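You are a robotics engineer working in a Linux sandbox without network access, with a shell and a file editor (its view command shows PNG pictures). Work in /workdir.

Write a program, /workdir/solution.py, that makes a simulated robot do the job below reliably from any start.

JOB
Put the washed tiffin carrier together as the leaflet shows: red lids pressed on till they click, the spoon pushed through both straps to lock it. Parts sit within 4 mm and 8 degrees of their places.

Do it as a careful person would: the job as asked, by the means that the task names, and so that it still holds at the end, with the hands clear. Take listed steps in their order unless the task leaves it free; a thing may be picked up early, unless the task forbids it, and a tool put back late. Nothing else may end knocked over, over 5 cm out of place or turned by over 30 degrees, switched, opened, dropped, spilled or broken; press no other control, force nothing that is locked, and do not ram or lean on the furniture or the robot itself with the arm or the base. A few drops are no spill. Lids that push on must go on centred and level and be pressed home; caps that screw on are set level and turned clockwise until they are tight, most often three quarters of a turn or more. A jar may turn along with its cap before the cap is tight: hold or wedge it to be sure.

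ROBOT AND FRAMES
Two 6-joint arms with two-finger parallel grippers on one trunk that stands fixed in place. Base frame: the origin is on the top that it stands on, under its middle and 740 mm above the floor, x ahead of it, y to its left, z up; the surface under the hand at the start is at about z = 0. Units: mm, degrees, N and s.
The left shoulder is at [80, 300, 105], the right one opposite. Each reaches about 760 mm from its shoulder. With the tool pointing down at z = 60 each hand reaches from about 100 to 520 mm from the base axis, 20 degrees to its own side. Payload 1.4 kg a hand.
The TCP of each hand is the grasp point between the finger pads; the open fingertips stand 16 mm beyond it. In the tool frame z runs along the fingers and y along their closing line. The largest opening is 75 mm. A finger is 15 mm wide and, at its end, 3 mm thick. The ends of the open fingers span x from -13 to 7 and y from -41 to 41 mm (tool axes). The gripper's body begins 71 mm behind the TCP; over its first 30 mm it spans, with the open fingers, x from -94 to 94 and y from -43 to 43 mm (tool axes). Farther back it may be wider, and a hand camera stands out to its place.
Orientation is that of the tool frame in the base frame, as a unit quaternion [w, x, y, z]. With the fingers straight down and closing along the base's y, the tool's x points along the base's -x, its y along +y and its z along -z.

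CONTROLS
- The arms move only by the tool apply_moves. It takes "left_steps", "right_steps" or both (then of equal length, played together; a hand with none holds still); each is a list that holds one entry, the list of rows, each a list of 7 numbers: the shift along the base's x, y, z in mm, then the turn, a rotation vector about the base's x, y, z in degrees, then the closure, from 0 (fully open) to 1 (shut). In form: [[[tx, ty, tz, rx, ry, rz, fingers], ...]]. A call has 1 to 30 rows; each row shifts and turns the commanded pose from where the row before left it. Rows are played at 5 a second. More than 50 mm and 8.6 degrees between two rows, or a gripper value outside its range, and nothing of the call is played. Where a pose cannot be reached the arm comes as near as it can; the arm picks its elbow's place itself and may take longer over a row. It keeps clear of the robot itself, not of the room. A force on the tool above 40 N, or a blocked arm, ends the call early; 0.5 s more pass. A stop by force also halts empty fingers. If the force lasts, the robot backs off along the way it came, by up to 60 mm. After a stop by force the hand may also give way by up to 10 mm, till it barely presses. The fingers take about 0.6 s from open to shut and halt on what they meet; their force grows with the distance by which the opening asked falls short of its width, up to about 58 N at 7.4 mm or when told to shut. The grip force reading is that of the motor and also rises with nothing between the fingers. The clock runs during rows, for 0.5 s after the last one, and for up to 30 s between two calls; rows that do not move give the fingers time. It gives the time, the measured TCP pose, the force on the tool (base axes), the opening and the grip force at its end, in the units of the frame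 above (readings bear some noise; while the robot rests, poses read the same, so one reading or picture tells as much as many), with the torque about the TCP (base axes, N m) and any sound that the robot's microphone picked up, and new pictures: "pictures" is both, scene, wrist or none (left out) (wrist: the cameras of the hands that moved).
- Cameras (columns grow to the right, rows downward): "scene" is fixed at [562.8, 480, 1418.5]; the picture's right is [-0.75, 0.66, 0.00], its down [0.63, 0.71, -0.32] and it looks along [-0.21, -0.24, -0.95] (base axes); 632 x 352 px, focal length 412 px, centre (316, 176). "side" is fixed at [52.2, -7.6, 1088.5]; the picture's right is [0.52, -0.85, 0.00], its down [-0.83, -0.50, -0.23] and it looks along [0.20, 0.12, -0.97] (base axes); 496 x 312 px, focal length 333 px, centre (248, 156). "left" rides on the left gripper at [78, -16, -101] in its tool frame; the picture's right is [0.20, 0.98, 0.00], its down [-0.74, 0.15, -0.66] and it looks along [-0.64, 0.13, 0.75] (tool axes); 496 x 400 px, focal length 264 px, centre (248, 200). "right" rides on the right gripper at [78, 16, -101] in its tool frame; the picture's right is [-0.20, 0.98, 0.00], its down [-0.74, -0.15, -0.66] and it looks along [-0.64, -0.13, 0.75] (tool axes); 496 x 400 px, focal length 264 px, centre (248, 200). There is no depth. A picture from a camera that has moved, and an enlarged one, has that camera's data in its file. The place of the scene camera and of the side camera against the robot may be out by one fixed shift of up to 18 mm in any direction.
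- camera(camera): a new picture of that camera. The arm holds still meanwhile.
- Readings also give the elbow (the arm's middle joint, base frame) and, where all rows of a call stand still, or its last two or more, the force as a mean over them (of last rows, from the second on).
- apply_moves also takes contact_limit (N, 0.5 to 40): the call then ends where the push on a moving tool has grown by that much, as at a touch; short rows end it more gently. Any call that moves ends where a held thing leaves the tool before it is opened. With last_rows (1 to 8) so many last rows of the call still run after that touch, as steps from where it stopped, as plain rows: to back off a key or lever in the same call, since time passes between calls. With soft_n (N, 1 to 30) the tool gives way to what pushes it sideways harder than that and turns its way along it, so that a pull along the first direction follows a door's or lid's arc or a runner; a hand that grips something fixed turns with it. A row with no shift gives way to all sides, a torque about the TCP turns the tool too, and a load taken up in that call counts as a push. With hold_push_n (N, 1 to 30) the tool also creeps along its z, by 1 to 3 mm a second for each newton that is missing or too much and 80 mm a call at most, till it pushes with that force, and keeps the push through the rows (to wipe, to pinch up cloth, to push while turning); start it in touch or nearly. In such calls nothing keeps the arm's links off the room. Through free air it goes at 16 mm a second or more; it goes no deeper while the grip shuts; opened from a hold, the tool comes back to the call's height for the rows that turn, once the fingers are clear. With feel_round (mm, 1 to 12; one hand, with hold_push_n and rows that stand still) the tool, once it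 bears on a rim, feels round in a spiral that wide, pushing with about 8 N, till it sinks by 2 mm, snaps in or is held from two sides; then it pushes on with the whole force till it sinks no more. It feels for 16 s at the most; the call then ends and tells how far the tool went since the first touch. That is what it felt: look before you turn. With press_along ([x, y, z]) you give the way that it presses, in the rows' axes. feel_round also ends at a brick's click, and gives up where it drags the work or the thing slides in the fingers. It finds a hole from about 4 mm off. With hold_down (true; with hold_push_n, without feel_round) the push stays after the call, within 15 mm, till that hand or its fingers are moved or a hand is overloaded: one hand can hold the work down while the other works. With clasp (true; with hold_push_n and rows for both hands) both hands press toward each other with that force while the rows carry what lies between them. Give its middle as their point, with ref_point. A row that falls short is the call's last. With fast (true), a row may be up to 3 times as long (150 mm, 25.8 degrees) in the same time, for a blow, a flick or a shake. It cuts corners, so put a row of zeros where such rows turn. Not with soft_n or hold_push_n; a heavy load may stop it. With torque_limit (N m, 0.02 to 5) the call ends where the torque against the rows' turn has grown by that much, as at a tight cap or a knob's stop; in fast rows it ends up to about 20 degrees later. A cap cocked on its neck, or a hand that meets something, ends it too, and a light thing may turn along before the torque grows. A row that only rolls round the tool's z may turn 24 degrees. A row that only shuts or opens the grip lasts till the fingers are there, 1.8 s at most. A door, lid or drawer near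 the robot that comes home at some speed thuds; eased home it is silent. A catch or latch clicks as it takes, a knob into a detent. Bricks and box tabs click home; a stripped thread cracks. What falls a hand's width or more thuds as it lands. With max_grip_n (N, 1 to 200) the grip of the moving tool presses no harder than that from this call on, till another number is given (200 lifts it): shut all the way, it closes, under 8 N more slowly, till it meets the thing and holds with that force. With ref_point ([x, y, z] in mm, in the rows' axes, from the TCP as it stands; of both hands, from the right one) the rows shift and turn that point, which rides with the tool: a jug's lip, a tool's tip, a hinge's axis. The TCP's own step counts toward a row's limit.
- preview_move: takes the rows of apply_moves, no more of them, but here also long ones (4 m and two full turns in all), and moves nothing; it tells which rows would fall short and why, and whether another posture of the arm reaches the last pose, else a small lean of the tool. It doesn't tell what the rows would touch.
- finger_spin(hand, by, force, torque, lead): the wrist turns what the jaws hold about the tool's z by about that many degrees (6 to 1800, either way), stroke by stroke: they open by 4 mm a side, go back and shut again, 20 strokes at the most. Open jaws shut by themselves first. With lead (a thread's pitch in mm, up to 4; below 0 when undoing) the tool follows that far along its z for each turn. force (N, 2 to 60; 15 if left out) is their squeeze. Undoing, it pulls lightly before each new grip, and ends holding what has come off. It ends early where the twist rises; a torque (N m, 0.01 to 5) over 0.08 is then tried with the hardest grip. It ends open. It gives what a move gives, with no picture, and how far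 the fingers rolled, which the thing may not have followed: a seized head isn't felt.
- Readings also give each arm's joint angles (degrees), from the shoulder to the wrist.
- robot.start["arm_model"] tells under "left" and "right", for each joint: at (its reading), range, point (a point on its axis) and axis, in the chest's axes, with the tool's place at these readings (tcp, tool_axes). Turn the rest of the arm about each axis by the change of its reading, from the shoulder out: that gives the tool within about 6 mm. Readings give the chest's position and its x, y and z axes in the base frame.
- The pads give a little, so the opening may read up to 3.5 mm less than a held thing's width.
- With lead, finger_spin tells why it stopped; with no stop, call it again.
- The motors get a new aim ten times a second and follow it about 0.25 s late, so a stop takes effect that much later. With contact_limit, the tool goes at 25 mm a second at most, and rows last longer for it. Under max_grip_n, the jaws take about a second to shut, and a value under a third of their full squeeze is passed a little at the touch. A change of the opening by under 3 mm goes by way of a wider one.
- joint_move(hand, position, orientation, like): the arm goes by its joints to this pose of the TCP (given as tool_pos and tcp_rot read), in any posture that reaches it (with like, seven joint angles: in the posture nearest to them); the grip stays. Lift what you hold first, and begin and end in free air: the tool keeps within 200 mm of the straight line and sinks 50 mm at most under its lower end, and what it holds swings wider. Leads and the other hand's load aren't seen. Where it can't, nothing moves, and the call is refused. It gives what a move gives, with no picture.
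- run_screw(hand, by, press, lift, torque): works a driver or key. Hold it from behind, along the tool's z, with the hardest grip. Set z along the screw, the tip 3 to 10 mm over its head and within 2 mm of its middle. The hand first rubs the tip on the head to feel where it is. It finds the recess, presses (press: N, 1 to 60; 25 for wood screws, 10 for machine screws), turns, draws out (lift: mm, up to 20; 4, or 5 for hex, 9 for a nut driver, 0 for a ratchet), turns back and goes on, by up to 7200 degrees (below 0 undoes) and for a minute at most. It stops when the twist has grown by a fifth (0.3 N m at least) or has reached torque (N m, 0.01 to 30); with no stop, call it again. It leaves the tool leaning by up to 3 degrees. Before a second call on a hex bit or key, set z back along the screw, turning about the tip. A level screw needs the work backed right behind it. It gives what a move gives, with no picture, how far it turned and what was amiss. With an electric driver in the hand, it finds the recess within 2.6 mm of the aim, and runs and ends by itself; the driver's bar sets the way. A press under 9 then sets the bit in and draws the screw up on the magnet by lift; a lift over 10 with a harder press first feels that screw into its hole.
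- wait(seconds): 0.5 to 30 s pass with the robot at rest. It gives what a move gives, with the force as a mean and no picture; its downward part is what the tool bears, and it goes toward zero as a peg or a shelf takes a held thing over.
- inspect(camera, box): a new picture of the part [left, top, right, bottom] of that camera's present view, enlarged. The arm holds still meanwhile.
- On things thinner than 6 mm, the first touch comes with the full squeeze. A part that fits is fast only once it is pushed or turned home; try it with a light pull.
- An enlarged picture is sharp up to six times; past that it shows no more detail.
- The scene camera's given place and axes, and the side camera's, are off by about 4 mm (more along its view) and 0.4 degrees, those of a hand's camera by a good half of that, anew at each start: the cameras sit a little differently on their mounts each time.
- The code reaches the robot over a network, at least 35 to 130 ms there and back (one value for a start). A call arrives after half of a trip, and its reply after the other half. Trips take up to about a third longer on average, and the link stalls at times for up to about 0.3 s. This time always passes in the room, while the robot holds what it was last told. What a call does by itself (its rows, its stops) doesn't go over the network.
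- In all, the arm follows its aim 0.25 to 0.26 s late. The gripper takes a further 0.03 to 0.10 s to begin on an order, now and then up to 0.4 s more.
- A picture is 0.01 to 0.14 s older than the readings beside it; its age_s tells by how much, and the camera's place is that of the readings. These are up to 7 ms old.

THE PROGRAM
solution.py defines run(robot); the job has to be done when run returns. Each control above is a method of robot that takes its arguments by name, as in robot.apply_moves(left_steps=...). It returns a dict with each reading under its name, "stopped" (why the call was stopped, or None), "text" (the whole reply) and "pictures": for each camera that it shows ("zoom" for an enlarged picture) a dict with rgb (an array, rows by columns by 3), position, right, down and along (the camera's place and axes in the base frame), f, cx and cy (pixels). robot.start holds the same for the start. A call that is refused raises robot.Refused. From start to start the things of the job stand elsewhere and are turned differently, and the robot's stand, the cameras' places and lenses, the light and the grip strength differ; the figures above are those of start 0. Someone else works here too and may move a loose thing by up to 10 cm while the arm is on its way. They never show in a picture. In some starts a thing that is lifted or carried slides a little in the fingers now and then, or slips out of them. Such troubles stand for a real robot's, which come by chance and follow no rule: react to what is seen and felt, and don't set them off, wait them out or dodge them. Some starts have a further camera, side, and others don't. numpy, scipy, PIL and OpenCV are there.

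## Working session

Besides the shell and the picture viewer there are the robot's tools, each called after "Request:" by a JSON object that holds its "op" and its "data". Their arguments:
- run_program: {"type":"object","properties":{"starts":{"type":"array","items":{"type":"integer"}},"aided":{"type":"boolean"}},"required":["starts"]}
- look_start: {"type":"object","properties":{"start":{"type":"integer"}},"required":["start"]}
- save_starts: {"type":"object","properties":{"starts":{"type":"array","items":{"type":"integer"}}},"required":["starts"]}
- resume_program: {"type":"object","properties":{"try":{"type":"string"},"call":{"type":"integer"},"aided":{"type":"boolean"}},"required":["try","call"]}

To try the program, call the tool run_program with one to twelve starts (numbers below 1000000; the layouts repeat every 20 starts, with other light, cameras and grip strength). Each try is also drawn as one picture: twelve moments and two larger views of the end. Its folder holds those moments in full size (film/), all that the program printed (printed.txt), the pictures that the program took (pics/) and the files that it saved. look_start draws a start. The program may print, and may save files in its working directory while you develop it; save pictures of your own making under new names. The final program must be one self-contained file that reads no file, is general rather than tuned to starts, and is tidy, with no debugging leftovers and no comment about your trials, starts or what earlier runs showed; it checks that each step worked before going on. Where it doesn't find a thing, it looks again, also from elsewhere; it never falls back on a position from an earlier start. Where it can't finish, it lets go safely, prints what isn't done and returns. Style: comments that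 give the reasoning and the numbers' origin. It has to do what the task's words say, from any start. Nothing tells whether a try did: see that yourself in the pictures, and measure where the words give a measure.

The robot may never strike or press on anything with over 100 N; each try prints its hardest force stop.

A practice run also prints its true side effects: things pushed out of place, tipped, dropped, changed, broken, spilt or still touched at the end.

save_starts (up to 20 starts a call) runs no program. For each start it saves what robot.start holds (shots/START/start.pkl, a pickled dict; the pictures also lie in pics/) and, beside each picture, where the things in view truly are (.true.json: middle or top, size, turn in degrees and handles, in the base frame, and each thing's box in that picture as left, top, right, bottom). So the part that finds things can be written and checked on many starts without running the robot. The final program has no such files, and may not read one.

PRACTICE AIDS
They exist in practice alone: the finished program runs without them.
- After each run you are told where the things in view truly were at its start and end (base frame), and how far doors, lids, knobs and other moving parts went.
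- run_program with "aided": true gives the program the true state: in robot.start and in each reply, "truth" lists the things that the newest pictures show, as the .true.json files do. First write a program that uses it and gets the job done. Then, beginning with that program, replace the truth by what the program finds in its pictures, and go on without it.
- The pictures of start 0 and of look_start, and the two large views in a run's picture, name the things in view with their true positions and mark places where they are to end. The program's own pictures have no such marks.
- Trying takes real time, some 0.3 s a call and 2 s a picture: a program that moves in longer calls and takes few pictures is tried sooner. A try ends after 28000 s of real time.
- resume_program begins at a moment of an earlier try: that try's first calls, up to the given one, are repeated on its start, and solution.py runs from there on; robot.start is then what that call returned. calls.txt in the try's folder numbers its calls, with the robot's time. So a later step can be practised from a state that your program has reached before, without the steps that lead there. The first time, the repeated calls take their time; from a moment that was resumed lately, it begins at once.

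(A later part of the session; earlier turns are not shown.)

```bash
cd /workdir; sed -n 470,1010p solution.py
```

```text
               (-2.1, top / 2), (-2.1, open_edge), (-half, open_edge), (-half, shut_edge)]
    shape = Shape().box((-half, half), (-1.5, 1.5), (shut_edge, top / 2))
    for side in BOTH:
        shape.line(*[(x, side * 1.5, z) for x, z in outline], label="rim", spacing=2)
        shape.box((side * 2.1, side * half), (-1.5, 1.5), (0, top))
    return shape


def handle_shape():
    shape = Shape(Placed(Tube(7.7, -46, 46, floor=True, roof=True), pose((0, 0, 48), (0, 90, 0))))
    shape.flank((-46, 0, 48), (46, 0, 48), 8, "bar").block((-75.5, 75.5), (-16, 16), (0, 4), "plate", shortest=5)
    for end in BOTH:
        slot = [(63.7, -11.3), (70, -11.3), (70, 11.3), (63.7, 11.3), (63.7, -11.3)]
        shape.line(*[(end * x, y, 4) for x, y in slot], label="slot", spacing=2)
        shape.include(Shape().circle(8, 0, "bar", spacing=2), pose((end * 46, 0, 48), (0, 90, 0)))
        for side in BOTH:
            leg = [(end * 50, side * 13, 4), (end * 50, side * 13, 19), (end * 44, side * 2, 44)]
            for a, b in zip(leg, leg[1:]):
                shape.flank(a, b, 2, "leg", 5).solid(Rod(a, b, 1.6))
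    return shape


SPOON_TIP, SPOON_NECK, SPOON_BOWL = -100.5, 50.0, 80.5  # along the spoon; its weight lies short of the neck
SHAFT = 2.0  # its thickness


def spoon_shape():
    """The spoon's x runs along the middle of its shaft, from the tip to the bowl."""
    shape, edge = Shape(), [(SPOON_TIP, 0), (SPOON_TIP, 2), (-96.5, 4.5), (15, 4.5), (61, 3)]
    for side, face in itertools.product(BOTH, BOTH):
        shape.line(*[(x, side * y, face * SHAFT / 2) for x, y in edge], label="shaft")
    shape.solid(Hull([(x, side * y, face * SHAFT / 2) for x, y in edge for side in BOTH for face in BOTH], -0.15))
    angles = np.linspace(0, 2 * np.pi, 37)
    ring = np.column_stack([19.6 * np.cos(angles), 13.25 * np.sin(angles), 0 * angles])
    shape.line(*(ring + (SPOON_BOWL, 0, 3.1)), label="bowl").oval((SPOON_BOWL, 0, 0.6), (20.3, 13.3, 3.6), "bowl")
    levels = [size * ring[::2] + (SPOON_BOWL, 0, z) for size, z in ((0.98, 2.8), (0.96, -0.3), (0.5, -2.3))]
    return shape.solid(Hull(np.vstack(levels)))


def finger_shape(side):
    """One finger, with y = 0 at its pad: a flat fin that is straight on the camera's side."""
    sections = [(16, -5, 3), (-14, -34, 8), (-37, -62, 17.5), (-44, -94, 20.5), (-56, -94, 25.5), (-72, -94, 25.5)]
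    rings = [corners((7, far), (0, side * thickness), [z]) for z, far, thickness in sections]
    return Shape(*[Hull(np.vstack(rings[a:b])) for a, b in ((0, 2), (1, 3), (2, 6))])


def finger_edges(opening, side):
    """What a hand's own camera sees of its fingers; the two differ a little at their roots."""
    shape = Shape()
    outer = {-1: [(6, 25.3, -55.9), (6.1, 25.2, -64)], 1: [(5.6, 23.6, -50.8), (4.6, 24.6, -71)]}
    inner = [(5, 0, 12.9), (-5.1, 0, 12.8), (-20, 0.2, -4), (-36.7, 1.4, -22), (-49.4, 2.3, -36)]
    for finger in BOTH:
        for edge in ([(6, 0, 12.9), (6, 2.7, 12.9), (6.2, 7.5, -14.1)] + outer[finger], inner):
            shape.line(*[(x, side * finger * (opening / 2 + y), z) for x, y, z in edge], label="finger")
    return shape


def camera_mount(side):
    """The hand camera's pose in the tool's axes, as the robot's description gives it."""
    axes = [[0.2031 * side, -0.7384, -0.6431], [0.9792, 0.1534 * side, 0.133 * side], [0, -0.6567, 0.7542]]
    return pose((78, -16.3 * side, -101), Rotation.from_matrix(axes).as_matrix())


RAIL = Hull(corners((-94, 12), (-43, 43), (-86, -66)))


def palm_shape(side):
    """The rail, the motors and the camera on its stalk."""
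    camera = (84, -16 * side, -110)
    shape = Shape(RAIL).box((-94, -73), (-30, 30), (-100, -82))
    return shape.solid(Rod((-44, 0, -110), (-44, 0, -166), 35), Rod((-20, 0, -114), camera, 6), Rod(camera, camera, 17))


FULL_STACK = Tube(TIN_RADIUS, 0, 147, roof=True)  # the three tins in the frame


def holder_shape():
    """The two cheeks between which a divider stands."""
    return Shape().box((-20, 20), (1.8, 6), (0, 11)).box((-20, 20), (-6, -1.8), (0, 11))


def rests_shape():
    """The two blocks on which the spoon lies, in the spoon's axes."""
    zs = (-SPOON_REST, -SHAFT / 2)
    return Shape().box((-63, -57), (-15, 15), zs).box((52, 58), (-15, 15), zs)


def tray_shape(x, y):
    """A tray that reaches this far from its middle; its corners are rounded."""
    shape = Shape().box((-x, x), (-y, y), (0, TRAY_FLOOR))
    for side in BOTH:
        for inward in (0, 3):
            shape.line(*corners([side * (x - inward)], (20 - y, y - 20), [TRAY_RIM]), label="rim", spacing=10)
            shape.line(*corners((20 - x, x - 20), [side * (y - inward)], [TRAY_RIM]), label="rim", spacing=10)
        shape.box((side * (x - 4), side * x), (-y, y), (0, TRAY_RIM)).box((-x, x), (side * (y - 4), side * y), (0, TRAY_RIM))
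    return shape


# The work corner, from the middle of the leaflet's foot: the leaflet (A3, leaning back by 25
# degrees), the three walls, the table's free edge, and the point midway between the two trays.
# The corner is told from the trays, so the side walls are taken 10 mm nearer than they are.
LEAFLET = np.array([(0, -210, 0), (0, 210, 0), (125, 210, 268), (125, -210, 268)], float)
WALL_AHEAD, WALL_ASIDE, TABLE_EDGE = 200.0, 590.0, -620.0
BETWEEN_TRAYS = np.array([-180.0, -10.0, 0.0])


def room_shape():
    far = 2000
    shape = Shape(Hull(np.vstack([LEAFLET, LEAFLET * (1, 1, 0) + (10, 0, 0)]), -0.15))
    shape.box((-far, far), (-far, far), (-100, 0)).box((WALL_AHEAD, far), (-far, far), (0, far))
    for side in BOTH:
        shape.box((-far, far), (side * WALL_ASIDE, side * far), (0, far))
    return shape


# The robot refuses moves that, by its readings, come within this margin of its pole or the arms' feet.
KEEP_OUT_MARGIN = 16.0
KEEP_OUT = [Rod((0, 0, 60), (-110, 0, 540), 20)] + [
    solid for side in BOTH for solid in (Hull(corners((35, 82), (201 * side, 399 * side), (0, 42))),
                                         Tube(44, 0, 85, roof=True, at=(60, 300 * side)))]


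def stand_solids():
    """The robot's camera pole, which leans back, and the arms' feet, in the base frame."""
    solids = [Tube(52, 0, 40, roof=True), Rod((0, 0, 0), (0, 0, 100), 40), Rod((0, 0, 60), (-110, 0, 540), 28)]
    for side in BOTH:
        solids += [Hull(corners((24, 96), (side * 200, side * 400), (0, 20))),
                   Tube(45, 0, 60, roof=True, at=(60, side * 300))]
    return solids

# ======================================================================================
# Pictures, and fitting a part's edges to them
# ======================================================================================


class Picture:
    """One picture with its lens data; `frame` is the camera's pose as the robot reads it."""

    BINS = 12  # edge directions told apart in the coarse search

    def __init__(self, data):
        self.rgb = np.ascontiguousarray(data["rgb"])
        self.height, self.width = self.rgb.shape[:2]
        self.f = float(data["f"])
        self.centre = np.array([data["cx"], data["cy"]]) - 0.5  # pixel middles are at n + 0.5
        axes = np.stack([data["right"], data["down"], data["along"]], axis=1)
        self.frame = pose(data["position"], Rotation.from_matrix(axes).as_matrix())

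    def pixels(self, points):
        """Where points, given in the camera's axes, show."""
        return self.centre + self.f * points[..., :2] / np.maximum(points[..., 2:], 1.0)

    def inside(self, pixels, border=3):
        return ((pixels >= border) & (pixels < np.array([self.width, self.height]) - border)).all(-1)

    @staticmethod
    def sample(image, pixels):
        flat = pixels.reshape(-1, pixels.shape[-2], 2).astype(np.float32)
        values = cv2.remap(image, flat, None, cv2.INTER_LINEAR, borderMode=cv2.BORDER_REPLICATE)
        return values.reshape(pixels.shape[:-1] + image.shape[2:])

    def slopes(self):
        """Colour slopes along columns and rows, in units of the picture's own grain."""
        # The root evens out the contrast of edges in dark and in bright places.
        smooth = cv2.GaussianBlur(np.sqrt(self.rgb.astype(np.float32) + 8), (0, 0), 0.8)
        dx = cv2.Scharr(smooth, -1, 1, 0) / 32
        dy = cv2.Scharr(smooth, -1, 0, 1) / 32
        grain = np.percentile(norm(dx[::3, ::3]) + norm(dy[::3, ::3]), 35) / 2
        scale = np.float32(1 / np.clip(grain, 0.035, 0.08))
        return dx * scale, dy * scale

    def gaps(self):
        """For each edge direction, a map of the distance to the nearest such edge, in quarter pixels."""
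        dx, dy = self.slopes
        xx, yy, xy = (np.einsum("ijk,ijk->ij", a, b) for a, b in ((dx, dx), (dy, dy), (dx, dy)))
        angle = 0.5 * np.arctan2(2 * xy, xx - yy)
        strength = 20 * np.sqrt(np.hypot(xx - yy, 2 * xy))
        edges = cv2.Canny((strength * np.cos(angle)).astype(np.int16), (strength * np.sin(angle)).astype(np.int16),
                          45, 90, L2gradient=True) > 0
        maps = []
        for k in range(self.BINS):
            free = np.ones(edges.shape, np.uint8)
            free[edges] = np.abs(wrapped(np.degrees(angle[edges]) - 180 * k / self.BINS, 180)) > 16
            maps.append(cv2.convertScaleAbs(np.minimum(cv2.distanceTransform(free, cv2.DIST_L2, 3), 64), alpha=4))
        return np.stack(maps)

    def only(self, colour):
        """The same picture, but blind to edges that don't border on this colour (None: any)."""
        if colour is None:
            return self
        hue, spread, saturation = colour
        hsv = cv2.cvtColor(cv2.blur(self.rgb, (2, 2)), cv2.COLOR_RGB2HSV_FULL).astype(np.float32)
        right = (np.abs(wrapped(hsv[..., 0] * 360 / 256 - hue)) < spread) & (hsv[..., 1] > 255 * saturation) & (hsv[..., 2] > 25)
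        near = cv2.dilate(cv2.erode(right.astype(np.uint8), np.ones((2, 2))), np.ones((9, 9)))
        result = copy.copy(self)
        result.slopes = [slope * near[..., None] for slope in self.slopes]
        vars(result).pop("gaps", None)
        return result


def nearness(reach):
    """For each value of a map of gaps: 1 on an edge, fading over `reach` pixels."""
    return 1 / (1 + (np.arange(256, dtype=np.float32) / 4 / reach) ** 2)


def direction_bins(normals):
    return np.round(np.arctan2(normals[:, 1], normals[:, 0]) * Picture.BINS / np.pi).astype(int) % Picture.BINS


def balanced(values, labels):
    """A mean over edge points in which a small feature (a knob, a prong) counts nearly as much as a long edge."""
    _, feature, counts = np.unique(labels, return_inverse=True, return_counts=True)
    return float(np.average(values, weights=np.minimum(counts, 20)[feature] / counts[feature]))


class Outline:
    """The edge points of a shape that a camera can see, as they fall in a picture."""

    def __init__(self, picture, shape, in_camera, blockers=()):
        eye = inverse(in_camera)[:3, 3]
        points, tangents, labels = shape.edges_seen_from(eye)
        seen = carry(in_camera, points)
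        keep = picture.inside(picture.pixels(seen)) & (seen[:, 2] > 20)
        for solid, solid_in_camera in blockers:
            back = inverse(solid_in_camera)
            keep[keep] = ~solid.hides(carry(back, seen[keep]), back[:3, 3])
        points, seen, self.labels = points[keep], seen[keep], labels[keep]
        self.count = len(points)
        self.pixels = picture.pixels(seen)
        # How a point's pixel moves when the point moves along the shape's own axes.
        lens = np.zeros((self.count, 2, 3))
        lens[:, 0, 0] = lens[:, 1, 1] = 1
        lens[:, :, 2] = -seen[:, :2] / seen[:, 2:]
        lens = (lens * (picture.f / seen[:, 2])[:, None, None]) @ in_camera[:3, :3]
        along = unit(np.einsum("nij,nj->ni", lens, tangents[keep]))
        self.normals = np.stack([-along[:, 1], along[:, 0]], axis=1)
        swing = np.radians(np.cross(np.eye(3)[None], points[:, None]))
        self.motion = np.concatenate([lens, lens @ np.swapaxes(swing, 1, 2)], axis=2)
        self.across = np.einsum("ni,nij->nj", self.normals, self.motion)
        self.points = points

    def lie(self, picture, reach):
        """How well the outline lies near clear edges, from 0 to 1."""
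        return balanced(self.edges_nearby(picture, reach)[1].max(axis=1), self.labels) if self.count else 0.0

    def edges_nearby(self, picture, reach):
        """Across each point: the offsets (pixels) of the picture's edges and how clear they are."""
        offsets = np.arange(-reach, reach + 0.25, 0.5)
        spots = self.pixels[:, None] + offsets[None, :, None] * self.normals[:, None]
        nx, ny = self.normals[:, None, :1], self.normals[:, None, 1:]
        along = np.stack([-self.normals[:, 1], self.normals[:, 0]], axis=1)[:, None]
        dx, dy = (sum(picture.sample(slope, spots + k * along) for k in (-1.5, 0, 1.5)) / 3
                  for slope in picture.slopes)
        across, sideways = norm(dx * nx + dy * ny), norm(dy * nx - dx * ny)
        before, here, after = across[:, :-2], across[:, 1:-1], across[:, 2:]
        peak = (here > before) & (here >= after) & (here > 2 * sideways[:, 1:-1]) & (here > 1.6)
        vertex = 0.25 * (before - after) / np.minimum(before - 2 * here + after, -1e-6)
        return offsets[1:-1] + np.clip(vertex, -0.5, 0.5), peak * here ** 2 / (here ** 2 + 16)


class Fit:
    """A shape's pose in a camera's axes, how sure it is, and how much of the outline backs it."""

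    def __init__(self, in_camera, information, matched, labels):
        self.in_camera, self.information = in_camera, information
        self.matched, self.labels = matched, labels
        self.count = len(matched)
        self.support, self.likeness = float(matched.mean()), balanced(matched, labels)


def search_pose(picture, shape, guess, covariance, blockers, size):
    """The few poses within the uncertainty of a guess whose outlines lie best on the edges.

    A swarm of poses is drawn from the uncertainty and scored on blurred edge maps; the best
    breed the next, narrower swarm, which is scored on sharper maps.
    """
    outline = Outline(picture, shape, guess, blockers)
    if outline.count < 12:
        return []
    chosen = np.linspace(0, outline.count - 1, min(outline.count, 140)).astype(int)
    points, bins = outline.points[chosen].astype(np.float32), direction_bins(outline.normals[chosen])
    values, vectors = np.linalg.eigh(covariance)
    root = vectors * np.sqrt(np.maximum(values, 1e-12))
    effect = outline.across[chosen] @ root  # pixels across the edges for each sigma
    gains, ways = np.linalg.eigh(effect.T @ effect / len(chosen))
    gains = np.sqrt(np.maximum(gains, 1e-9))
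    rng = np.random.default_rng(0)

    def scores(swarm, reach):
        steps = swarm @ root.T
        frames = np.zeros((len(swarm), 4, 4), np.float32)
        frames[:, :3, :3], frames[:, :3, 3], frames[:, 3, 3] = rotation(steps[:, 3:]), steps[:, :3], 1
        pixels = np.rint(picture.pixels(carry(guess @ frames, points))).astype(int)
        gaps = picture.gaps[bins, np.clip(pixels[..., 1], 0, picture.height - 1), np.clip(pixels[..., 0], 0, picture.width - 1)]
        return nearness(reach)[gaps].mean(axis=1) - 0.004 * (swarm ** 2).sum(axis=1)

    def best_apart(swarm, score, spacing, count):
        spots, picked = swarm @ ways * gains, []
        score = score.copy()
        while len(picked) < count and np.isfinite(score).any():
            picked.append(int(np.argmax(score)))
            score[norm(spots - spots[picked[-1]]) < spacing] = -np.inf
        return swarm[picked]

    reaches = [r for r in (10, 5, 2.5) if r < gains.max() / 1.5] + [1.2]
    swarm = rng.normal(size=(size, 6)) * 1.3
    swarm[0] = 0
    for reach in reaches:
        for share in (1.0, 0.5):
            parents = best_apart(swarm, scores(swarm, reach), share * reach, size // 180)
            spread = np.minimum(0.6 * share * reach / gains, 0.7)
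            swarm = np.repeat(parents, 50, axis=0)
            swarm += (rng.normal(size=swarm.shape) * spread) @ ways.T * (np.arange(len(swarm)) % 50 > 0)[:, None]
    return [nudged(guess, root @ best) for best in best_apart(swarm, scores(swarm, 1.2), 1.5, 1 + size // 1000)]


def refine_pose(picture, shape, start, guess, covariance, blockers=()):
    """Least squares on the distances between outline and edges; far or faint edges count less.

    Blur makes dark things look smaller and bright ones larger. So a seventh unknown lets the
    outline swell by a fraction of a pixel, lest that be taken for a change of distance.
    """
    prior = np.pad(np.linalg.inv(covariance), (0, 1))
    prior[6, 6] = 1 / 0.35 ** 2
    current, fit = start, None
    for sigma in (2.0, 1.2, 0.8):
        outline = Outline(picture, shape, current, blockers)
        if outline.count < 12:
            return None
        spokes = outline.pixels - outline.pixels.mean(axis=0)
        across = np.column_stack([outline.across, (outline.normals * spokes).sum(axis=1) / norm(spokes).mean()])
        offsets, clarity = outline.edges_nearby(picture, 3 * sigma + 1)
        away, step = np.append(step_between(guess, current), 0), np.zeros(7)
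        for _ in range(4):
            misfit = offsets - (across @ step)[:, None]
            likely = clarity * np.exp(-0.5 * (misfit / sigma) ** 2)
            likely /= likely.sum(axis=1, keepdims=True) + 0.12
            # Neighbouring points share their errors: some 30 of them are independent, each to 0.5 pixel.
            weight = min(1.0, 30 / outline.count) / 0.5 ** 2
            information = weight * (across.T * likely.sum(axis=1)) @ across
            pull = weight * across.T @ (likely * offsets).sum(axis=1)
            step = np.linalg.solve(information + prior, pull - prior @ away)
        current = nudged(current, step[:6])
        misfit = offsets - (across @ step)[:, None]
        matched = np.minimum((clarity * np.exp(-0.5 * (misfit / 1.0) ** 2)).max(axis=1) / 0.6, 1)
        swell = information[:6, 6]
        information = information[:6, :6] - np.outer(swell, swell) / (information[6, 6] + prior[6, 6])
        fit = Fit(current, information, matched, outline.labels)
    fit.surprise = float(step_between(guess, current) @ prior[:6, :6] @ step_between(guess, current))
    fit.score = fit.support - 0.004 * fit.surprise
    return fit


def fit_pose(picture, shape, guess, covariance, blockers=(), size=3000):
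    """The best fit of a shape near a guess of its pose in the camera's axes, or None."""
    starts = search_pose(picture, shape, guess, covariance, blockers, size)
    fits = [refine_pose(picture, shape, start, guess, covariance, blockers) for start in starts]
    return max((fit for fit in fits if fit), key=lambda fit: fit.score, default=None)

# ======================================================================================
# The kinds of parts, and the ways to take hold of them
# ======================================================================================

FINGER_END = np.array([(7, 0, 16), (-5, 0, 16)], float)  # the two corners of a fingertip


def pinch(x, y, low, heading, tilt):
    """The tool's pose that has the pads at x, y and the fingers' lowest corner at the level `low`."""
    turn = hand_turn(heading, tilt)
    pad = carry(turn, (0, 0, 9))
    return shifted(turn, (x - pad[0], y - pad[1], low - carry(turn, FINGER_END)[:, 2].min()))


class Kind:
    """A kind of thing.

    It looks the same after a turn by `period` (0 if it is round), and its edges at the height
    `level` make up its outline from above. `grips` are tool poses in its axes, each with a cost
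    (mm of clearance worth giving for it); between the pads it is `width` wide, or `thinnest`.
    """

    def __init__(self, name, shape, period, level=0.0, width=0.0, grips=(), colour=None, thinnest=None):
        self.name, self.shape, self.period, self.level = name, shape, period, level
        self.width, self.thinnest, self.colour = width, thinnest or width, colour
        self.flat = np.ptp(shape.bounds[:, 1]) < 4
        self.turns = np.array([upright(0, 0, 0, yaw) for yaw in range(0, 360, period or 12)])
        self.grips = np.array([grip for grip, _ in grips])
        self.costs = np.array([cost for _, cost in grips])
        self.balls = balls_round(shape, 5.0) if grips else None
        self.height = shape.bounds[1, 2]
        self.radius = norm(shape.points[:, :2]).max(initial=0)
        points, tangents, labels = shape.edges_seen_from(np.array([1.0, 1.0, 1e5]))
        top, radii = (np.abs(points[:, 2] - level) < 1.3) & (np.abs(tangents[:, 2]) < 0.1), norm(points[:, :2])
        self.circle = top.any() and np.ptp(radii[top]) < 3.5
        if self.circle:
            top &= radii > radii[top].max() - 0.5  # an inner edge may be lost in glare
        self.plan, self.plan_tangents, self.plan_labels = points[top] * (1, 1, 0), tangents[top], labels[top]

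    def fills(self, opening):
        """Whether shut fingers that stop at this opening hold the thing; the pads give by up to 3.5 mm."""
        return max(self.thinnest - 4.5, 0.8) < opening < self.width + 4

    def covers(self, points):
        """Which of these points lie above or below the thing."""
        low, high = self.shape.bounds[:, :2]
        return norm(points[:, :2]) < high[1] if self.circle else ((points[:, :2] > low) & (points[:, :2] < high)).all(axis=1)


def round_grips(*lows):
    """The last, very flat one is for parts at the end of the arm's reach."""
    return [(pinch(0, 0, low, 0, tilt), abs(tilt - 15) / 25 + extra + 9 * (tilt > 46))
            for low, extra in lows for tilt in (-20, -10, 0, 10, 20, 30, 38, 46, 50)]


def lid_grips():
    """In a tray's corner there is room for the fingers only above its rim, which leaves them the lid's top edge."""
    return round_grips((2.5, 0)) + [(pinch(0, 0, TRAY_RIM - TRAY_FLOOR + 1, 0, tilt), 5) for tilt in (-8, 0, 8)]


def rim_grips(height):
    """Across the wall. A tilted fin lies less far along the curved wall than an upright one."""
    middle = (TIN_RADIUS + TIN_INSIDE) / 2
    return [(pinch(middle * np.cos(np.radians(angle)), middle * np.sin(np.radians(angle)), height - 17, angle + way, tilt),
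             abs(tilt - 28) / 10)
            for angle in range(30, 151, 12) for way in (-90, 90) for tilt in (10, 20, 28, 36, 44)]


def strap_grips():
    return [(pinch((STRAP_IN + STRAP_OUT) / 2, 0, 150, heading, tilt), abs(tilt - 30) / 20)
            for heading in (-90, 90) for tilt in (0, 10, 20, 30, 40, 50)]


def divider_grips():
    return [(pinch(x, 0, DIVIDER_HEIGHT - 10, 0, tilt), abs(x) / 20 + abs(tilt - 15) / 25 + 9 * (tilt > 42))
            for x in (-30, -26, -22, -18, -10, 0, 12) for tilt in (0, 7, 10, 13, 16, 20, 26, 34, 42, 50)]


def bar_grips():
    """The bar is round, so the hand may also lean round it, which takes the wrist away from a wall."""
    bar = pose((0, 0, 48))
    return [(bar @ pose(turn=(roll, 0, 0)) @ inverse(bar) @ pinch(x, 0, 37, 0, tilt), abs(x) / 10 + abs(tilt - 25) / 25 + abs(roll) / 7)
            for x, roll in ((-24, 0), (-12, 0), (0, 0), (12, 0), (0, -14), (0, 14)) for tilt in (0, 10, 20, 28, 36, 44, 52)]


def spoon_grips():
    """Across the bowl, which stays outside the straps; from behind it, the camera looks along the shaft.

    Grips across the shaft serve to move it, the shallow ones where it lies flat on the table.
    """
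    bowl = [(pinch(SPOON_BOWL + 2, 0, low, heading, tilt), abs(tilt - 25) / 25 + extra)
            for heading, low, extra in ((180, -8, 0), (180, -5.8, 1.5), (0, -5.8, 4)) for tilt in (-10, 0, 10, 18, 26, 34, 42)]
    return bowl + [(pinch(x, 0, low, heading, tilt), abs(x - 5) / 60 + abs(tilt) / 40 + extra) for x in (-45, -20, 5)
                   for heading in (0, 180) for low, tilt, extra in ((-5.5, 0, 0), (-5.5, 15, 0), (-6.5, 30, 0), (-2, 0, 1.5))]


# Hue, its spread (degrees) and least saturation.
RED, ORANGE, YELLOW, GREEN = (358, 14, 0.35), (23, 12, 0.35), (45, 12, 0.45), (125, 35, 0.25)

FRAME = Kind("frame", frame_shape(), 180, 7.7, STRAP_OUT - STRAP_IN, strap_grips())
TWO_WELL_TIN = Kind("two-well tin", well_tin_shape(), 180, WELL_TIN, 2.6, rim_grips(WELL_TIN))
GROOVED_TIN = Kind("deep tin", deep_tin_shape(), 180, DEEP_TIN, 2.6, rim_grips(DEEP_TIN))
POT = Kind("pot", pot_shape(), 0, POT_HEIGHT, 45, round_grips((POT_HEIGHT - 14, 0), (POT_HEIGHT - 9, 1.5)))
POT_LID = Kind("red lid", pot_lid_shape(), 0, POT_LID_HEIGHT, 52, lid_grips(), RED)
LONG_DIVIDER = Kind("long divider", divider_shape(104, True), 180, DIVIDER_HEIGHT, 3, divider_grips(), GREEN)
SHORT_DIVIDER = Kind("short divider", divider_shape(92, False), 180, DIVIDER_HEIGHT, 3, divider_grips(), ORANGE)
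FLAT_LID = Kind("flat lid", lid_shape(55.5, 0, 2, 7.8, 4.5, 12.8, 14), 0, 2, 15.6, round_grips((4.5, 0)))
KNOB_LID = Kind("knobbed lid", lid_shape(60.5, TIN_FOOT, 8, 15.6, 9.4, 19.6, 21), 0, 8, 31.2, round_grips((10.5, 0)))
HANDLE = Kind("handle", handle_shape(), 180, 4, 16, bar_grips())
SPOON = Kind("spoon", spoon_shape(), 360, 1, 27, spoon_grips(), thinnest=9)
HOLDER, RESTS = Kind("holder", holder_shape(), 180), Kind("spoon rests", rests_shape(), 360)
CREAM_TRAY = Kind("cream tray", tray_shape(165, 190), 180, TRAY_RIM)
YELLOW_TRAY = Kind("yellow tray", tray_shape(165, 170), 180, TRAY_RIM, colour=YELLOW)
ROOM = Kind("room", room_shape(), 360)

# ======================================================================================
# Finding parts anywhere on the table
# ======================================================================================

TABLE = np.array([(-90.0, -620.0), (730.0, 620.0)])  # the part of the table that the arms reach


def lens_matrix(picture):
    """From a direction in the base frame to a pixel."""
    return np.array([[picture.f, 0, picture.centre[0]], [0, picture.f, picture.centre[1]], [0, 0, 1]]) @ picture.frame[:3, :3].T


def plan_view(pictures, area=TABLE):
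    """Pictures from one place, pieced together and redrawn as if that camera looked straight down.

    A millimetre of the table is a pixel. Whatever is level keeps its true shape in this view.
    The first picture only fills what the others leave out.
    """
    eye, (height, width) = pictures[0].frame[:3, 3], (area[1] - area[0]).astype(int)
    view = Picture(dict(rgb=np.zeros((height, width, 3), np.uint8), f=eye[2], cx=area[1, 1] - eye[1], cy=area[1, 0] - eye[0],
                        position=eye, right=(0, -1, 0), down=(-1, 0, 0), along=(0, 0, -1)))
    total, weights = np.full((height, width, 3), 1e-4 * pictures[0].rgb.mean(), np.float32), np.full((height, width), 1e-4, np.float32)
    for picture in pictures:
        rows, columns = (np.minimum(np.arange(n), np.arange(n)[::-1]) for n in (picture.height, picture.width))
        fading = np.minimum(np.minimum.outer(rows, columns), 25).astype(np.float32) ** 2 * (1e-4 if picture is pictures[0] else 1)
        mapping = lens_matrix(picture) @ np.linalg.inv(lens_matrix(view))
        weight = cv2.warpPerspective(fading, mapping, (width, height), flags=cv2.WARP_INVERSE_MAP | cv2.INTER_LINEAR)
        total += weight[..., None] * cv2.warpPerspective(picture.rgb, mapping, (width, height), borderMode=cv2.BORDER_REPLICATE,
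                                                         flags=cv2.WARP_INVERSE_MAP | cv2.INTER_LINEAR)
        weights += weight
    view.rgb = np.rint(total / weights[..., None]).astype(np.uint8)
    return view


def likely_places(view, kind, floor):
    """Poses at which a kind's outline from above lies best on a plan view's edges."""
    step = 2
    # Each feature gets as many points, however short its edges are.
    features = [np.flatnonzero(kind.plan_labels == label) for label in np.unique(kind.plan_labels)]
    chosen = np.concatenate([f[np.linspace(0, len(f) - 1, 60 // len(features)).astype(int)] for f in features])
    points, tangents = kind.plan[chosen], kind.plan_tangents[chosen]
    depth = view.frame[2, 3] - floor - kind.level
    reach = norm(points).max() * view.f / depth
    # Turns that move the outline's far end by about five pixels; one turn will do for a circle.
    yaws = [0.0] if kind.circle else np.arange(0, kind.period, np.degrees(5 / reach))
    border = int(reach / step) + 2
    maps = np.pad((100 * nearness(2.0 if kind.circle else 3.0)).astype(np.int16)[view.gaps[:, ::step, ::step]], [(0, 0), (border,) * 2, (border,) * 2])
    height, width = np.array(maps.shape[1:]) - 2 * border
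    best, best_yaw = np.zeros((height, width), np.float32), np.zeros((height, width))
    for yaw in yaws:
        turn = view.frame[:3, :3].T @ rotation((0, 0, yaw))
        shifts = np.rint((points @ turn.T)[:, :2] * view.f / depth / step).astype(int) + border
        total = np.zeros((height, width), np.int16)
        for (column, row), direction in zip(shifts, direction_bins(np.cross(UP, tangents) @ turn.T)):
            total += maps[direction, row:row + height, column:column + width]
        best_yaw[total > best] = yaw
        best = np.maximum(best, total)
    best /= 100 * len(points)
    # Where edges of all directions crowd, anything fits.
    crowd = cv2.blur(maps.mean(axis=0, dtype=np.float32), (border, border))[border:-border, border:-border] / 100
    best = (best - crowd) / (1.05 - crowd)
    rows, columns = np.nonzero((best == cv2.dilate(best, np.ones((9, 9)))) & (best > 0.3))
    for k in np.argsort(-best[rows, columns])[:60]:
        across = (step * np.array([columns[k], rows[k]]) - view.centre) * depth / view.f
        top = carry(view.frame, (*across, depth))
```

```bash
cd /workdir; sed -n 1010,1540p solution.py
```

```text
        top = carry(view.frame, (*across, depth))
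        yield upright(*top[:2], floor, best_yaw[rows[k], columns[k]])


def overlap(kind, place, other, at):
    """Whether two things would stand in each other."""
    return any(a.covers(carry(inverse(p) @ q, b.plan * 0.8)).any() for a, p, b, q in ((kind, place, other, at), (other, at, kind, place)))

# ======================================================================================
# Keeping clear: the arm as balls, the room as solids, and ways between them
# ======================================================================================

FINGERS = {side: finger_shape(side) for side in BOTH}
PALMS = {side: palm_shape(side) for side in BOTH}
# The fingertips go into tight places and are covered finely, the rest more loosely.
FINGER_BALLS = np.vstack([balls_round(solid, slack) for solid, slack in zip(FINGERS[1].solids, (1.6, 3.5, 7.0))])
PALM_BALLS = {side: np.vstack([balls_round(solid, 7.0) for solid in PALMS[side].solids]) for side in BOTH}
MM_PER_DEGREE = np.array([8.0, 8.0, 7.0, 4.5, 3.2, 2.5])  # how far each joint swings the far end of the hand
CLEAR = 30.0  # clearances are worked out up to this
ROOMY = 24.0  # with this much the arm may go at full pace
AMPLE = 8.0  # close to the parts, more clearance than this is no better
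HOPELESS = -3.0  # the balls stand out of the hand by 2 to 7 mm, so a slight overlap need not be a touch


def link_rods(side, joints):
    """End points and radii of upper arm, elbow, forearm, wrist link and the motor of joint 5.

    The forearm is set off by 60 mm, and that motor stands out by 100 mm along its axis.
    """
    shoulder, elbow, knuckle, wrist, _ = arm_points(side, joints)
    axis = unit(np.cross(UP, (wrist - arm_foot(side)) * [1, 1, 0]))
    along, bend = unit(knuckle - elbow), np.radians(ELBOW_STRAIGHT)
    bump = elbow + 60 * (np.sin(bend) * along + np.cos(bend) * np.cross(along, axis))
    motor = wrist + 72 * np.cross(unit(wrist - knuckle), axis)
    return [(shoulder, elbow, 46.0), (elbow, bump, 55.0), (bump, knuckle, 40.0), (knuckle, wrist, 42.0), (wrist, motor, 43.0)]


class Obstacles:
    """Solids in the base frame, sorted out by their bounds before any exact distance is taken."""

    def __init__(self, solids):
        self.solids = list(solids)
        self.low, self.high = np.array([solid.bounds for solid in self.solids]).transpose(1, 0, 2)

    def clearance(self, middles, radii):
        """For each of several sets of balls, the least gap to anything."""
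        gaps = np.full(middles.shape[:2], CLEAR)
        reach = radii + CLEAR
        low, high = (middles - reach[:, None]).transpose(2, 0, 1), (middles + reach[:, None]).transpose(2, 0, 1)
        near = ((low.min(axis=2).T[:, None] < self.high) & (high.max(axis=2).T[:, None] > self.low)).all(axis=2)
        for index in np.flatnonzero(near.any(axis=0)):
            sets = np.flatnonzero(near[:, index])
            close = np.ones((len(sets), len(radii)), bool)
            for axis in range(3):
                close &= (low[axis, sets] < self.high[index, axis]) & (high[axis, sets] > self.low[index, axis])
            which, ball = np.nonzero(close)
            if len(ball):
                gap = self.solids[index].distance(middles[sets[which], ball]) - radii[ball]
                gaps[sets[which], ball] = np.minimum(gaps[sets[which], ball], gap)
        return gaps.min(axis=1)


class Reach:
    """What one arm can do among obstacles, with a given opening and load (balls in the tool's axes).

    Joint angles are meant as the arm reads them; `offsets` and `mount` turn them into the true pose.
    `shunned` are postures in which the arm has met something that the solids don't show.
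    """

    def __init__(self, side, offsets, mount, solids, opening, load=None, shunned=()):
        self.side, self.offsets, self.mount, self.shunned = side, offsets, mount, shunned
        self.obstacles, self.keep_out = Obstacles(solids), Obstacles(KEEP_OUT)
        fingers = [FINGER_BALLS * (1, s, 1, 1) + (0, s * opening / 2, 0, 0) for s in BOTH]
        self.balls = np.vstack(fingers + [PALM_BALLS[side]] + ([] if load is None else [load]))
        # The wrist motor is always close to the forearm; what sticks out may swing into the own arm.
        self.outer = norm(self.balls[:, :3] - (-44, 0, -166)) > 110

    def joints(self, tools):
        return joints_for(self.side, inverse(self.mount) @ tools) - self.offsets

    def tools(self, joints):
        return self.mount @ tool_pose(self.side, joints + self.offsets)

    def room(self, joints):
        return np.minimum(joint_room(joints), joint_room(joints + self.offsets))

    def clearance(self, joints):
        """The least gap (mm) between arm, hand or load and anything else, for a stack of postures."""
        return np.concatenate([self._clearance(joints[k:k + 100]) for k in range(0, len(joints), 100)] + [[]])

    def _clearance(self, joints):
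        hand = carry(self.tools(joints), self.balls[:, :3])
        gap = self.obstacles.clearance(hand, self.balls[:, 3])
        rods = link_rods(self.side, joints + self.offsets)
        shares = [np.linspace(0.45, 1, 5), np.array([1.0]), np.linspace(0.15, 1, 7), np.array([1.0]), np.array([0.5, 1.0])]
        links = np.concatenate([a[:, None] + share[:, None] * (b - a)[:, None]
                                for (a, b, _), share in zip(rods, shares)], axis=1)
        radii = np.concatenate([[rod[2]] * len(share) for rod, share in zip(rods, shares)])
        gap = np.minimum(gap, self.obstacles.clearance(carry(self.mount, links), radii))
        as_read = np.concatenate([carry(tool_pose(self.side, joints), self.balls[::2, :3]), links], axis=1)
        spare = self.keep_out.clearance(as_read, np.append(self.balls[::2, 3], radii) + KEEP_OUT_MARGIN)
        gap = np.minimum(gap, np.maximum(spare, spare / 3))  # a refusal does no harm, so a doubtful posture is worth a try
        outer, sizes = hand[:, self.outer][:, ::3], self.balls[self.outer, 3][::3]
        for (a, b, radius), spare in ((rods[0], 15), (rods[2], -10)):
            own = segment_gap(outer, a[:, None], b[:, None]) - sizes - radius - spare
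            gap = np.minimum(gap, own.min(axis=1))
        for posture in self.shunned:
            gap = np.minimum(gap, norm((joints - posture) * MM_PER_DEGREE) / 2.5 - 2)
        # Near joint 1's axis a small step of the wrist would swing the whole arm round.
        return np.minimum(gap, norm((rods[3][1] - arm_foot(self.side))[:, :2]) - 70)

    def ease(self, tools):
        """For rows of tool poses: the least clearance along each row, less a toll near the joints' limits.

        An elbow that is nearly straight has to swing far for a small step, which makes the hand unsteady.
        Where the hand has met something before, it had better come from quite another side.
        """
        joints = self.joints(tools)
        room, bend = self.room(joints).min(axis=1), joints[..., 2].min(axis=1) - JOINT_LOW[2]
        gaps = np.where(room > 1, 1.5 * AMPLE, -np.inf)
        for k in range(tools.shape[1]):
            alive = gaps > HOPELESS
            gaps[alive] = np.minimum(gaps[alive], self.clearance(joints[alive, k]))
        tolls = np.maximum(3.5 * (4.5 - room), (22 - bend) / 3).clip(0)
        for posture in self.shunned:
            steps = inverse(self.tools(posture)) @ tools[:, 0]
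            tolls += AMPLE * (norm(steps[:, :3, 3]) < 70) * np.exp(-(norm(rotation_vector(steps)) / 35) ** 2)
        return np.where(gaps > HOPELESS, gaps - tolls, -np.inf)

    def lead(self, start):
        """Postures that lead out of a tight place, along the straight line of the tool with most room."""
        if self.clearance(start[None])[0] >= ROOMY:
            return [start]
        ways = unit([way for way in itertools.product((-1, 0, 1), (-1, 0, 1), (0, 1)) if any(way)])
        tool = self.tools(start)
        flat = upright(0, 0, 0, yaw_of(tool))[:3, :3]
        joints = self.joints(np.array([[shifted(tool, flat @ way * far) for far in range(10, 170, 10)] for way in ways]))
        gaps = np.full(joints.shape[:2], -np.inf)
        within = self.room(joints) > 1
        gaps[within] = self.clearance(joints[within])
        least = np.minimum.accumulate(gaps, axis=1)
        worths = np.minimum(least, 12) + np.minimum(gaps, ROOMY + 2) / 2 - np.arange(gaps.shape[1]) / 20
        way, far = np.unravel_index(np.argmax(worths), worths.shape)
        if not np.isfinite(worths[way, far]):
            return [start]
        return [start, *joints[way, far % 7:far + 1:7]]

    def route(self, start, goal):
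        """Postures that lead from start to goal in straight joint moves, or None."""
        ends = self.clearance(np.array([start, goal]))
        if self.clearance(np.linspace(start, goal, int(norm((goal - start) * MM_PER_DEGREE) / 10) + 3)).min() >= min(ends.min(), ROOMY) - 1 > 8:
            return [start, goal]
        first, last = self.lead(start), self.lead(goal)
        middle = self.way(first[-1], last[-1], ROOMY) or self.way(first[-1], last[-1], 10.0)
        return middle and first[:-1] + middle + last[-2::-1]

    def way(self, start, goal, margin):
        """Postures that lead from start to goal with a margin, or None.

        Two trees of free moves grow toward each other. Next to its ends, which may lie in tight
        places, the way needs only as much room as these have.
        """
        ends = np.array([start, goal])
        tight = self.clearance(ends)
        tight = np.minimum(0.8 * tight, tight - 1)

        def free_part(a, b):
            """How much of the move from a to b is free (0 to 1)."""
            shares = np.linspace(0, 1, int(norm((b - a) * MM_PER_DEGREE) / 14) + 2)[1:]
            for first in range(0, len(shares), 24):
                joints = a + shares[first:first + 24, None] * (b - a)
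                needed = (tight + 0.1 * norm((joints[:, None] - ends) * MM_PER_DEGREE)).min(axis=1)
                blocked = np.flatnonzero(self.clearance(joints) < np.minimum(needed, margin))
                if len(blocked):
                    return shares[first + blocked[0] - 1] if first + blocked[0] else 0.0
            return 1.0

        def grow(tree, aim):
            branch = min(tree, key=lambda chain: norm((chain[-1] - aim) * MM_PER_DEGREE))
            share = free_part(branch[-1], aim)
            if share > 0:
                tree.append(branch + [branch[-1] + (share if share == 1 else 0.8 * share) * (aim - branch[-1])])
            return share

        rng = np.random.default_rng(0)
        trees, aim = ([[start]], [[goal]]), goal
        for attempt in range(600):
            first, second = trees[attempt % 2], trees[1 - attempt % 2]
            if grow(first, aim) > 0 and grow(second, first[-1][-1]) == 1:
                chain = trees[0][-1] + trees[1][-1][-2::-1]
                break
            spread = rng.choice([60, 150, 300]) / MM_PER_DEGREE
            aim = second[rng.integers(len(second))][-1] + rng.normal(size=6) * spread
            aim = np.clip(aim, JOINT_LOW + 2 + np.abs(self.offsets), JOINT_HIGH - 2 - np.abs(self.offsets))
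        else:
            return None
        for _ in range(12 if len(chain) > 2 else 0):  # cut corners
            (i, j), (u, v) = np.sort(rng.choice(len(chain) - 1, 2, replace=False)), rng.random(2)
            a, b = chain[i] + u * (chain[i + 1] - chain[i]), chain[j] + v * (chain[j + 1] - chain[j])
            if free_part(a, b) == 1:
                chain = chain[:i + 1] + [a, b] + chain[j + 1:]
        short, at = [chain[0]], 0
        while at < len(chain) - 1:
            at = next(k for k in range(len(chain) - 1, at, -1) if k == at + 1 or free_part(chain[at], chain[k]) == 1)
            short.append(chain[at])
        return short

# ======================================================================================
# Where things are: a tree of poses, with one Kalman filter for all their errors
#
# The arms' readings are off by several degrees, and the cameras sit loosely on their mounts.
# These errors stay put, so each picture of a part also teaches the filter about the arm.
# ======================================================================================


def variances(*sigmas):
    return np.diag(np.square(np.array(sigmas, float)))


def passed_down(local):
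    """How a small step of a pose shows in the axes of another that is fixed to it at `local`."""
    turn, result = local[:3, :3].T, np.zeros((6, 6))
    result[:3, :3] = result[3:, 3:] = turn
    result[:3, 3:] = turn @ np.radians(np.cross(np.eye(3), local[:3, 3])).T
    return result


class Node:
    """A pose relative to a parent (None: the base frame). Its error is a step in its own axes."""

    def __init__(self, parent, local):
        self.parent, self.local, self.slot = parent, local, None

    @property
    def pose(self):
        return self.local if self.parent is None else self.parent.pose @ self.local

    @property
    def place(self):
        return self.pose[:3, 3]

    def own_sway(self):
        return np.eye(6)

    def correct(self, step):
        self.local = nudged(self.local, step)

    def rides_on(self, other):
        return self is other or (self.parent is not None and self.parent.rides_on(other))


class Links(Node):
    """The tool's pose from the joints. The errors: six joint offsets, and the arm's shift and tilt on its foot."""

    def __init__(self, side, joints):
        self.parent, self.slot, self.side = None, None, side
        self.home, self.errors = joints, np.zeros(11)
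        self.set_joints(joints)

    def set_joints(self, joints):
        self.joints = joints
        trials = self.errors + np.vstack([np.zeros(11), 0.01 * np.eye(11)])
        mounts = np.tile(np.eye(4), (len(trials), 1, 1))
        mounts[:, :3, :3] = rotation(np.pad(trials[:, 9:], ((0, 0), (0, 1))))
        # The readings are truest where the hand starts, so the shift counts from there.
        homes = mounts @ tool_pose(self.side, self.home + trials[:, :6])
        mounts = shifted(mounts, trials[:, 6:9] + tool_pose(self.side, self.home)[:3, 3] - homes[:, :3, 3])
        tools = mounts @ tool_pose(self.side, joints + trials[:, :6])
        self.offsets, self.mount, self.local = self.errors[:6], mounts[0], tools[0]
        steps = inverse(tools[0]) @ tools[1:]
        self._sway = np.hstack([steps[:, :3, 3], rotation_vector(steps)]).T / 0.01

    def own_sway(self):
        return self._sway

    def correct(self, step):
        self.errors = self.errors + step
        self.set_joints(self.joints)


class Part(Node):
    def __init__(self, kind, parent, local):
        super().__init__(parent, local)
        self.kind, self.shape = kind, kind.shape
        self.confirmed = False  # whether a hand's camera has seen it from close by
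        self.seat = None  # where it was last left

    @property
    def solid(self):
        return Placed(self.shape, self.pose)

    @property
    def lineage(self):
        """The part, and one after the other the parts that it stands on."""
        return [self] + (self.parent.lineage if isinstance(self.parent, Part) else [])

    @property
    def footing(self):
        return self.lineage[-1]


class Belief:
    """The joint uncertainty of all nodes."""

    def __init__(self):
        self.nodes, self.covariance = [], np.zeros((0, 0))

    def add(self, node, *sigmas):
        size = len(self.covariance)
        node.slot = slice(size, size + len(sigmas))
        self.covariance = np.pad(self.covariance, (0, len(sigmas)))
        self.nodes.append(node)
        self.loosen(node, variances(*sigmas))
        return node

    def loosen(self, node, covariance):
        self.covariance[node.slot, node.slot] += covariance

    def sway(self, node):
        """The step of a node's pose in the base frame for each error of the state."""
        if node is None:
            return np.zeros((6, len(self.covariance)))
        result = passed_down(node.local) @ self.sway(node.parent)
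        if node.slot:
            result[:, node.slot] += node.own_sway()
        return result

    def relative(self, node, base):
        """A node's pose in the axes of another, and the sway of that."""
        local = node.pose if base is None else inverse(base.pose) @ node.pose
        return local, self.sway(node) - passed_down(local) @ self.sway(base)

    def doubt(self, node, base):
        sway = self.relative(node, base)[1]
        return sway @ self.covariance @ sway.T

    def learn(self, node, base, found, information, doubt):
        """Take in a fit of a node's relative pose that was made with `doubt` as its prior."""
        local, sway = self.relative(node, base)
        cross = self.covariance @ sway.T
        change = cross @ np.linalg.solve(doubt, step_between(local, found))
        self.covariance -= cross @ np.linalg.solve(np.eye(6) + information @ doubt, information) @ cross.T
        self.covariance = (self.covariance + self.covariance.T) / 2
        for other in self.nodes:
            other.correct(change[other.slot])

    def assume(self, node, base, local, information):
        """Take in that a node stands at this relative pose."""
        doubt = self.doubt(node, base) + 1e-6 * np.eye(6)
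        present = self.relative(node, base)[0]
        step = doubt @ np.linalg.solve(np.eye(6) + information @ doubt, information @ step_between(present, local))
        self.learn(node, base, nudged(present, step), information, doubt)

    def transform(self, node, rows):
        """Replace a node's errors by this blend of all errors."""
        self.covariance[node.slot] = rows @ self.covariance
        self.covariance[:, node.slot] = self.covariance @ rows.T

    def hand_over(self, node, parent):
        """From now on the node moves with this parent."""
        node.local, sway = self.relative(node, parent)
        node.parent = parent
        self.transform(node, sway)

    def reset(self, node, parent, local, *sigmas):
        """Forget where a node was."""
        node.parent, node.local = parent, local
        self.transform(node, np.zeros((6, len(self.covariance))))
        self.loosen(node, variances(*sigmas))

    def fade(self, node, kept, sigmas):
        """Let a small error partly give way to a fresh one of this size."""
        rows = np.zeros((6, len(self.covariance)))
        rows[:, node.slot] = kept * np.eye(6)
        self.transform(node, rows)
        node.local = nudged(np.eye(4), kept * step_between(np.eye(4), node.local))
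        self.loosen(node, (1 - kept ** 2) * variances(*sigmas))

# ======================================================================================
# The arms
# ======================================================================================

WIDE_OPEN = 75.0
# Upright over its foot, an arm hides little from the cameras and is out of the other's way.
REST = np.array([0.0, -15, 50, 25, 90, 0])
FOLDED = np.array([0.0, -32, 100, 62, 90, 0])  # the same for an arm that holds a part, which stays low
WOBBLE = np.array([0.6, 0.6, 0.6, 0.2, 0.2, 0.2])  # what fixed joint offsets leave unexplained (mm, degrees)
STICKING = np.array([0.1, 0.2, 0.2, 0.5, 0.5, 0.5])  # degrees by which friction holds each joint back
MOST_SAG = 12.0  # mm; more than the arm gives under its own weight and a part's


class Trouble(Exception):
    """A step didn't go as planned."""


class Lost(Trouble):
    """A part isn't where it was believed to be."""

    def __init__(self, part):
        super().__init__(f"the {part.kind.name} isn't where it was")
        self.part = part


class Missing(Exception):
    """A part can't be found at all."""


class Arm:
    """One arm: what it reads, what it was last told (`aim`), and what the filter makes of it."""

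    def __init__(self, name, belief, reply):
        self.name, self.side, self.belief = name, SIDE[name], belief
        # The readings are off most at the wrist: the tool is said to lie 2 to 6 degrees from them.
        self.links = belief.add(Links(self.side, self.joints_in(reply)), 0.6, 0.6, 0.6, 3.5, 1.6, 2.5, 3, 3, 3, 0.7, 0.7)
        self.tool = belief.add(Node(self.links, np.eye(4)), *WOBBLE)
        self.camera = belief.add(Node(self.tool, camera_mount(self.side)), 1.3, 1.3, 2.8, 0.2, 0.2, 0.2)
        self.aim, self.sag, self.opening, self.held = self.joints, np.zeros(6), WIDE_OPEN, None
        self.shunned = []
        self.note(reply)

    @property
    def joints(self):
        return self.links.joints

    def joints_in(self, reply):
        """The tool's pose is read more finely than the joint angles, so these are worked out from it."""
        w, x, y, z = reply[f"{self.name}_tcp_rot"]
        joints = joints_for(self.side, pose(reply[f"{self.name}_tool_pos"], Rotation.from_quat([x, y, z, w]).as_matrix()))
        listed = np.delete(reply[f"{self.name}_joint angles"], 2)
        return joints if np.abs(joints - listed).max() < 1.5 else listed

    def note(self, reply):
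        joints = self.joints_in(reply)
        moved = norm((joints - self.joints) * MM_PER_DEGREE)
        self.links.set_joints(joints)
        if moved > 1.5:
            # The offsets are learnt with the fingers pointing down, and hold less well far from that.
            tilt = 180 - lean_of(self.links.pose)
            self.belief.fade(self.tool, np.exp(-(moved + 20) / 300), WOBBLE * np.interp(tilt, (35, 60), (1, 3.5)))
        self.width = reply[f"{self.name}_grip_width"]
        self.force = np.array(reply[f"{self.name}_contact_force"])

    def joints_to(self, tool):
        """The readings at which the tool truly has this pose."""
        return joints_for(self.side, inverse(self.links.mount) @ tool @ inverse(self.tool.local)) - self.links.offsets

    def miss(self, tool, point):
        """How far a point of the tool is from where this pose has it, and the turn that is missing."""
        here = self.tool.pose
        return carry(tool, point) - carry(here, point), rotation_vector(tool[:3, :3] @ here[:3, :3].T)

    def swing(self, change):
        """How far a small change of the joints takes the hand; a degree of turn counts as 4 mm."""
        return norm(step_between(*tool_pose(self.side, np.array([self.joints, self.joints + change]))) * (1, 1, 1, 4, 4, 4))

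    def fingers(self):
        return [Placed(FINGERS[s], self.tool.pose @ pose((0, s * self.width / 2, 0))) for s in BOTH]

    def rods(self):
        rods = link_rods(self.side, self.joints + self.links.offsets)
        return [Rod(*carry(self.links.mount, [a, b]), radius) for a, b, radius in rods]

    def solids(self):
        return self.rods() + self.fingers() + [Placed(PALMS[self.side], self.tool.pose)]

# ======================================================================================
# Moving and looking
# ======================================================================================

CLUTTER = 64.0  # a hand on its way stays above this level, in case a thing has been moved unseen
FIT_FLOOR = variances(0.15, 0.15, 0.15, 0.06, 0.06, 0.06)  # the shapes are no truer than this
SEEN = 0.62  # a part counts as seen if this share of its outline lies on edges
IN_VIEW = 0.3  # a picture that shows less of a part's outline can't tell that it has moved
PUSHED = variances(8, 8, 0, 0, 0, 8)  # how far a part may have been pushed along the table unseen


class Cell:
    """The robot and what it believes of the things around it."""

    def __init__(self, robot):
        self.robot, self.belief = robot, Belief()
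        self.arms = [Arm(name, self.belief, robot.start) for name in SIDE]
        self.parts, self.trays, self.room, self.stand = [], [], None, stand_solids()
        self.lenses = {name: Picture(data) for name, data in robot.start["pictures"].items()}
        self.heard, self.hazards = "", []
        for arm in self.arms:
            self.see_fingers(arm, self.lenses[arm.name])

    def other(self, arm):
        return self.arms[arm is self.arms[0]]

    def note(self, reply):
        for arm in self.arms:
            arm.note(reply)
        self.heard += f" {reply.get('heard') or ''}"

    # ---- what is in the way

    def solids(self, without=()):
        """The room and the parts, save those that ride on the given nodes."""
        room = [Placed(solid, thing.pose) for thing in [self.room, *self.trays] if thing for solid in thing.shape.solids]
        parts = [part.solid for part in self.parts if not any(part.rides_on(node) for node in without)]
        return self.stand + room + parts + self.hazards

    def reach(self, arm, opening, without=(), load=None, extra=(), alone=False):
        """`alone` plans as if the other arm were at rest."""
        solids = self.solids([arm.tool, *without]) + list(extra) + ([] if alone else self.other(arm).solids())
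        return Reach(arm.side, arm.links.offsets, arm.links.mount, solids, opening, load, arm.shunned)

    def reach_on_the_way(self, arm, alone=False):
        load = None
        if arm.held:
            load = np.column_stack([carry(arm.held.local, arm.held.kind.balls[:, :3]), arm.held.kind.balls[:, 3]])
        return self.reach(arm, max(arm.width, arm.opening), load=load, alone=alone)

    # ---- moving

    def play(self, arm, postures, **options):
        """Command these postures one after the other, a row each. Returns what went amiss, if anything did."""
        closure = float(np.clip(1 - arm.opening / WIDE_OPEN, 0, 1))
        # What a row asks beyond a joint's limit is dropped without a word, and the rows after it would be off.
        postures = np.clip(postures, JOINT_LOW + (0.3, 0.3, -4, 0.3, 0.3, 0.3), JOINT_HIGH - 0.3)
        tools = tool_pose(arm.side, np.array([arm.aim, *postures]))
        turns = rotation_vector(tools[1:, :3, :3] @ np.swapaxes(tools[:-1, :3, :3], 1, 2))
        rows = [[*step, closure] for step in np.hstack([np.diff(tools[:, :3, 3], axis=0), turns]).round(4).tolist()]
        for first in range(0, len(rows), 30):
            try:
                reply = self.robot.apply_moves(**{f"{arm.name}_steps": [rows[first:first + 30]]}, **options)
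            except self.robot.Refused as refusal:
                raise Trouble(f"the robot refused a move: {refusal}")
            self.note(reply)
```

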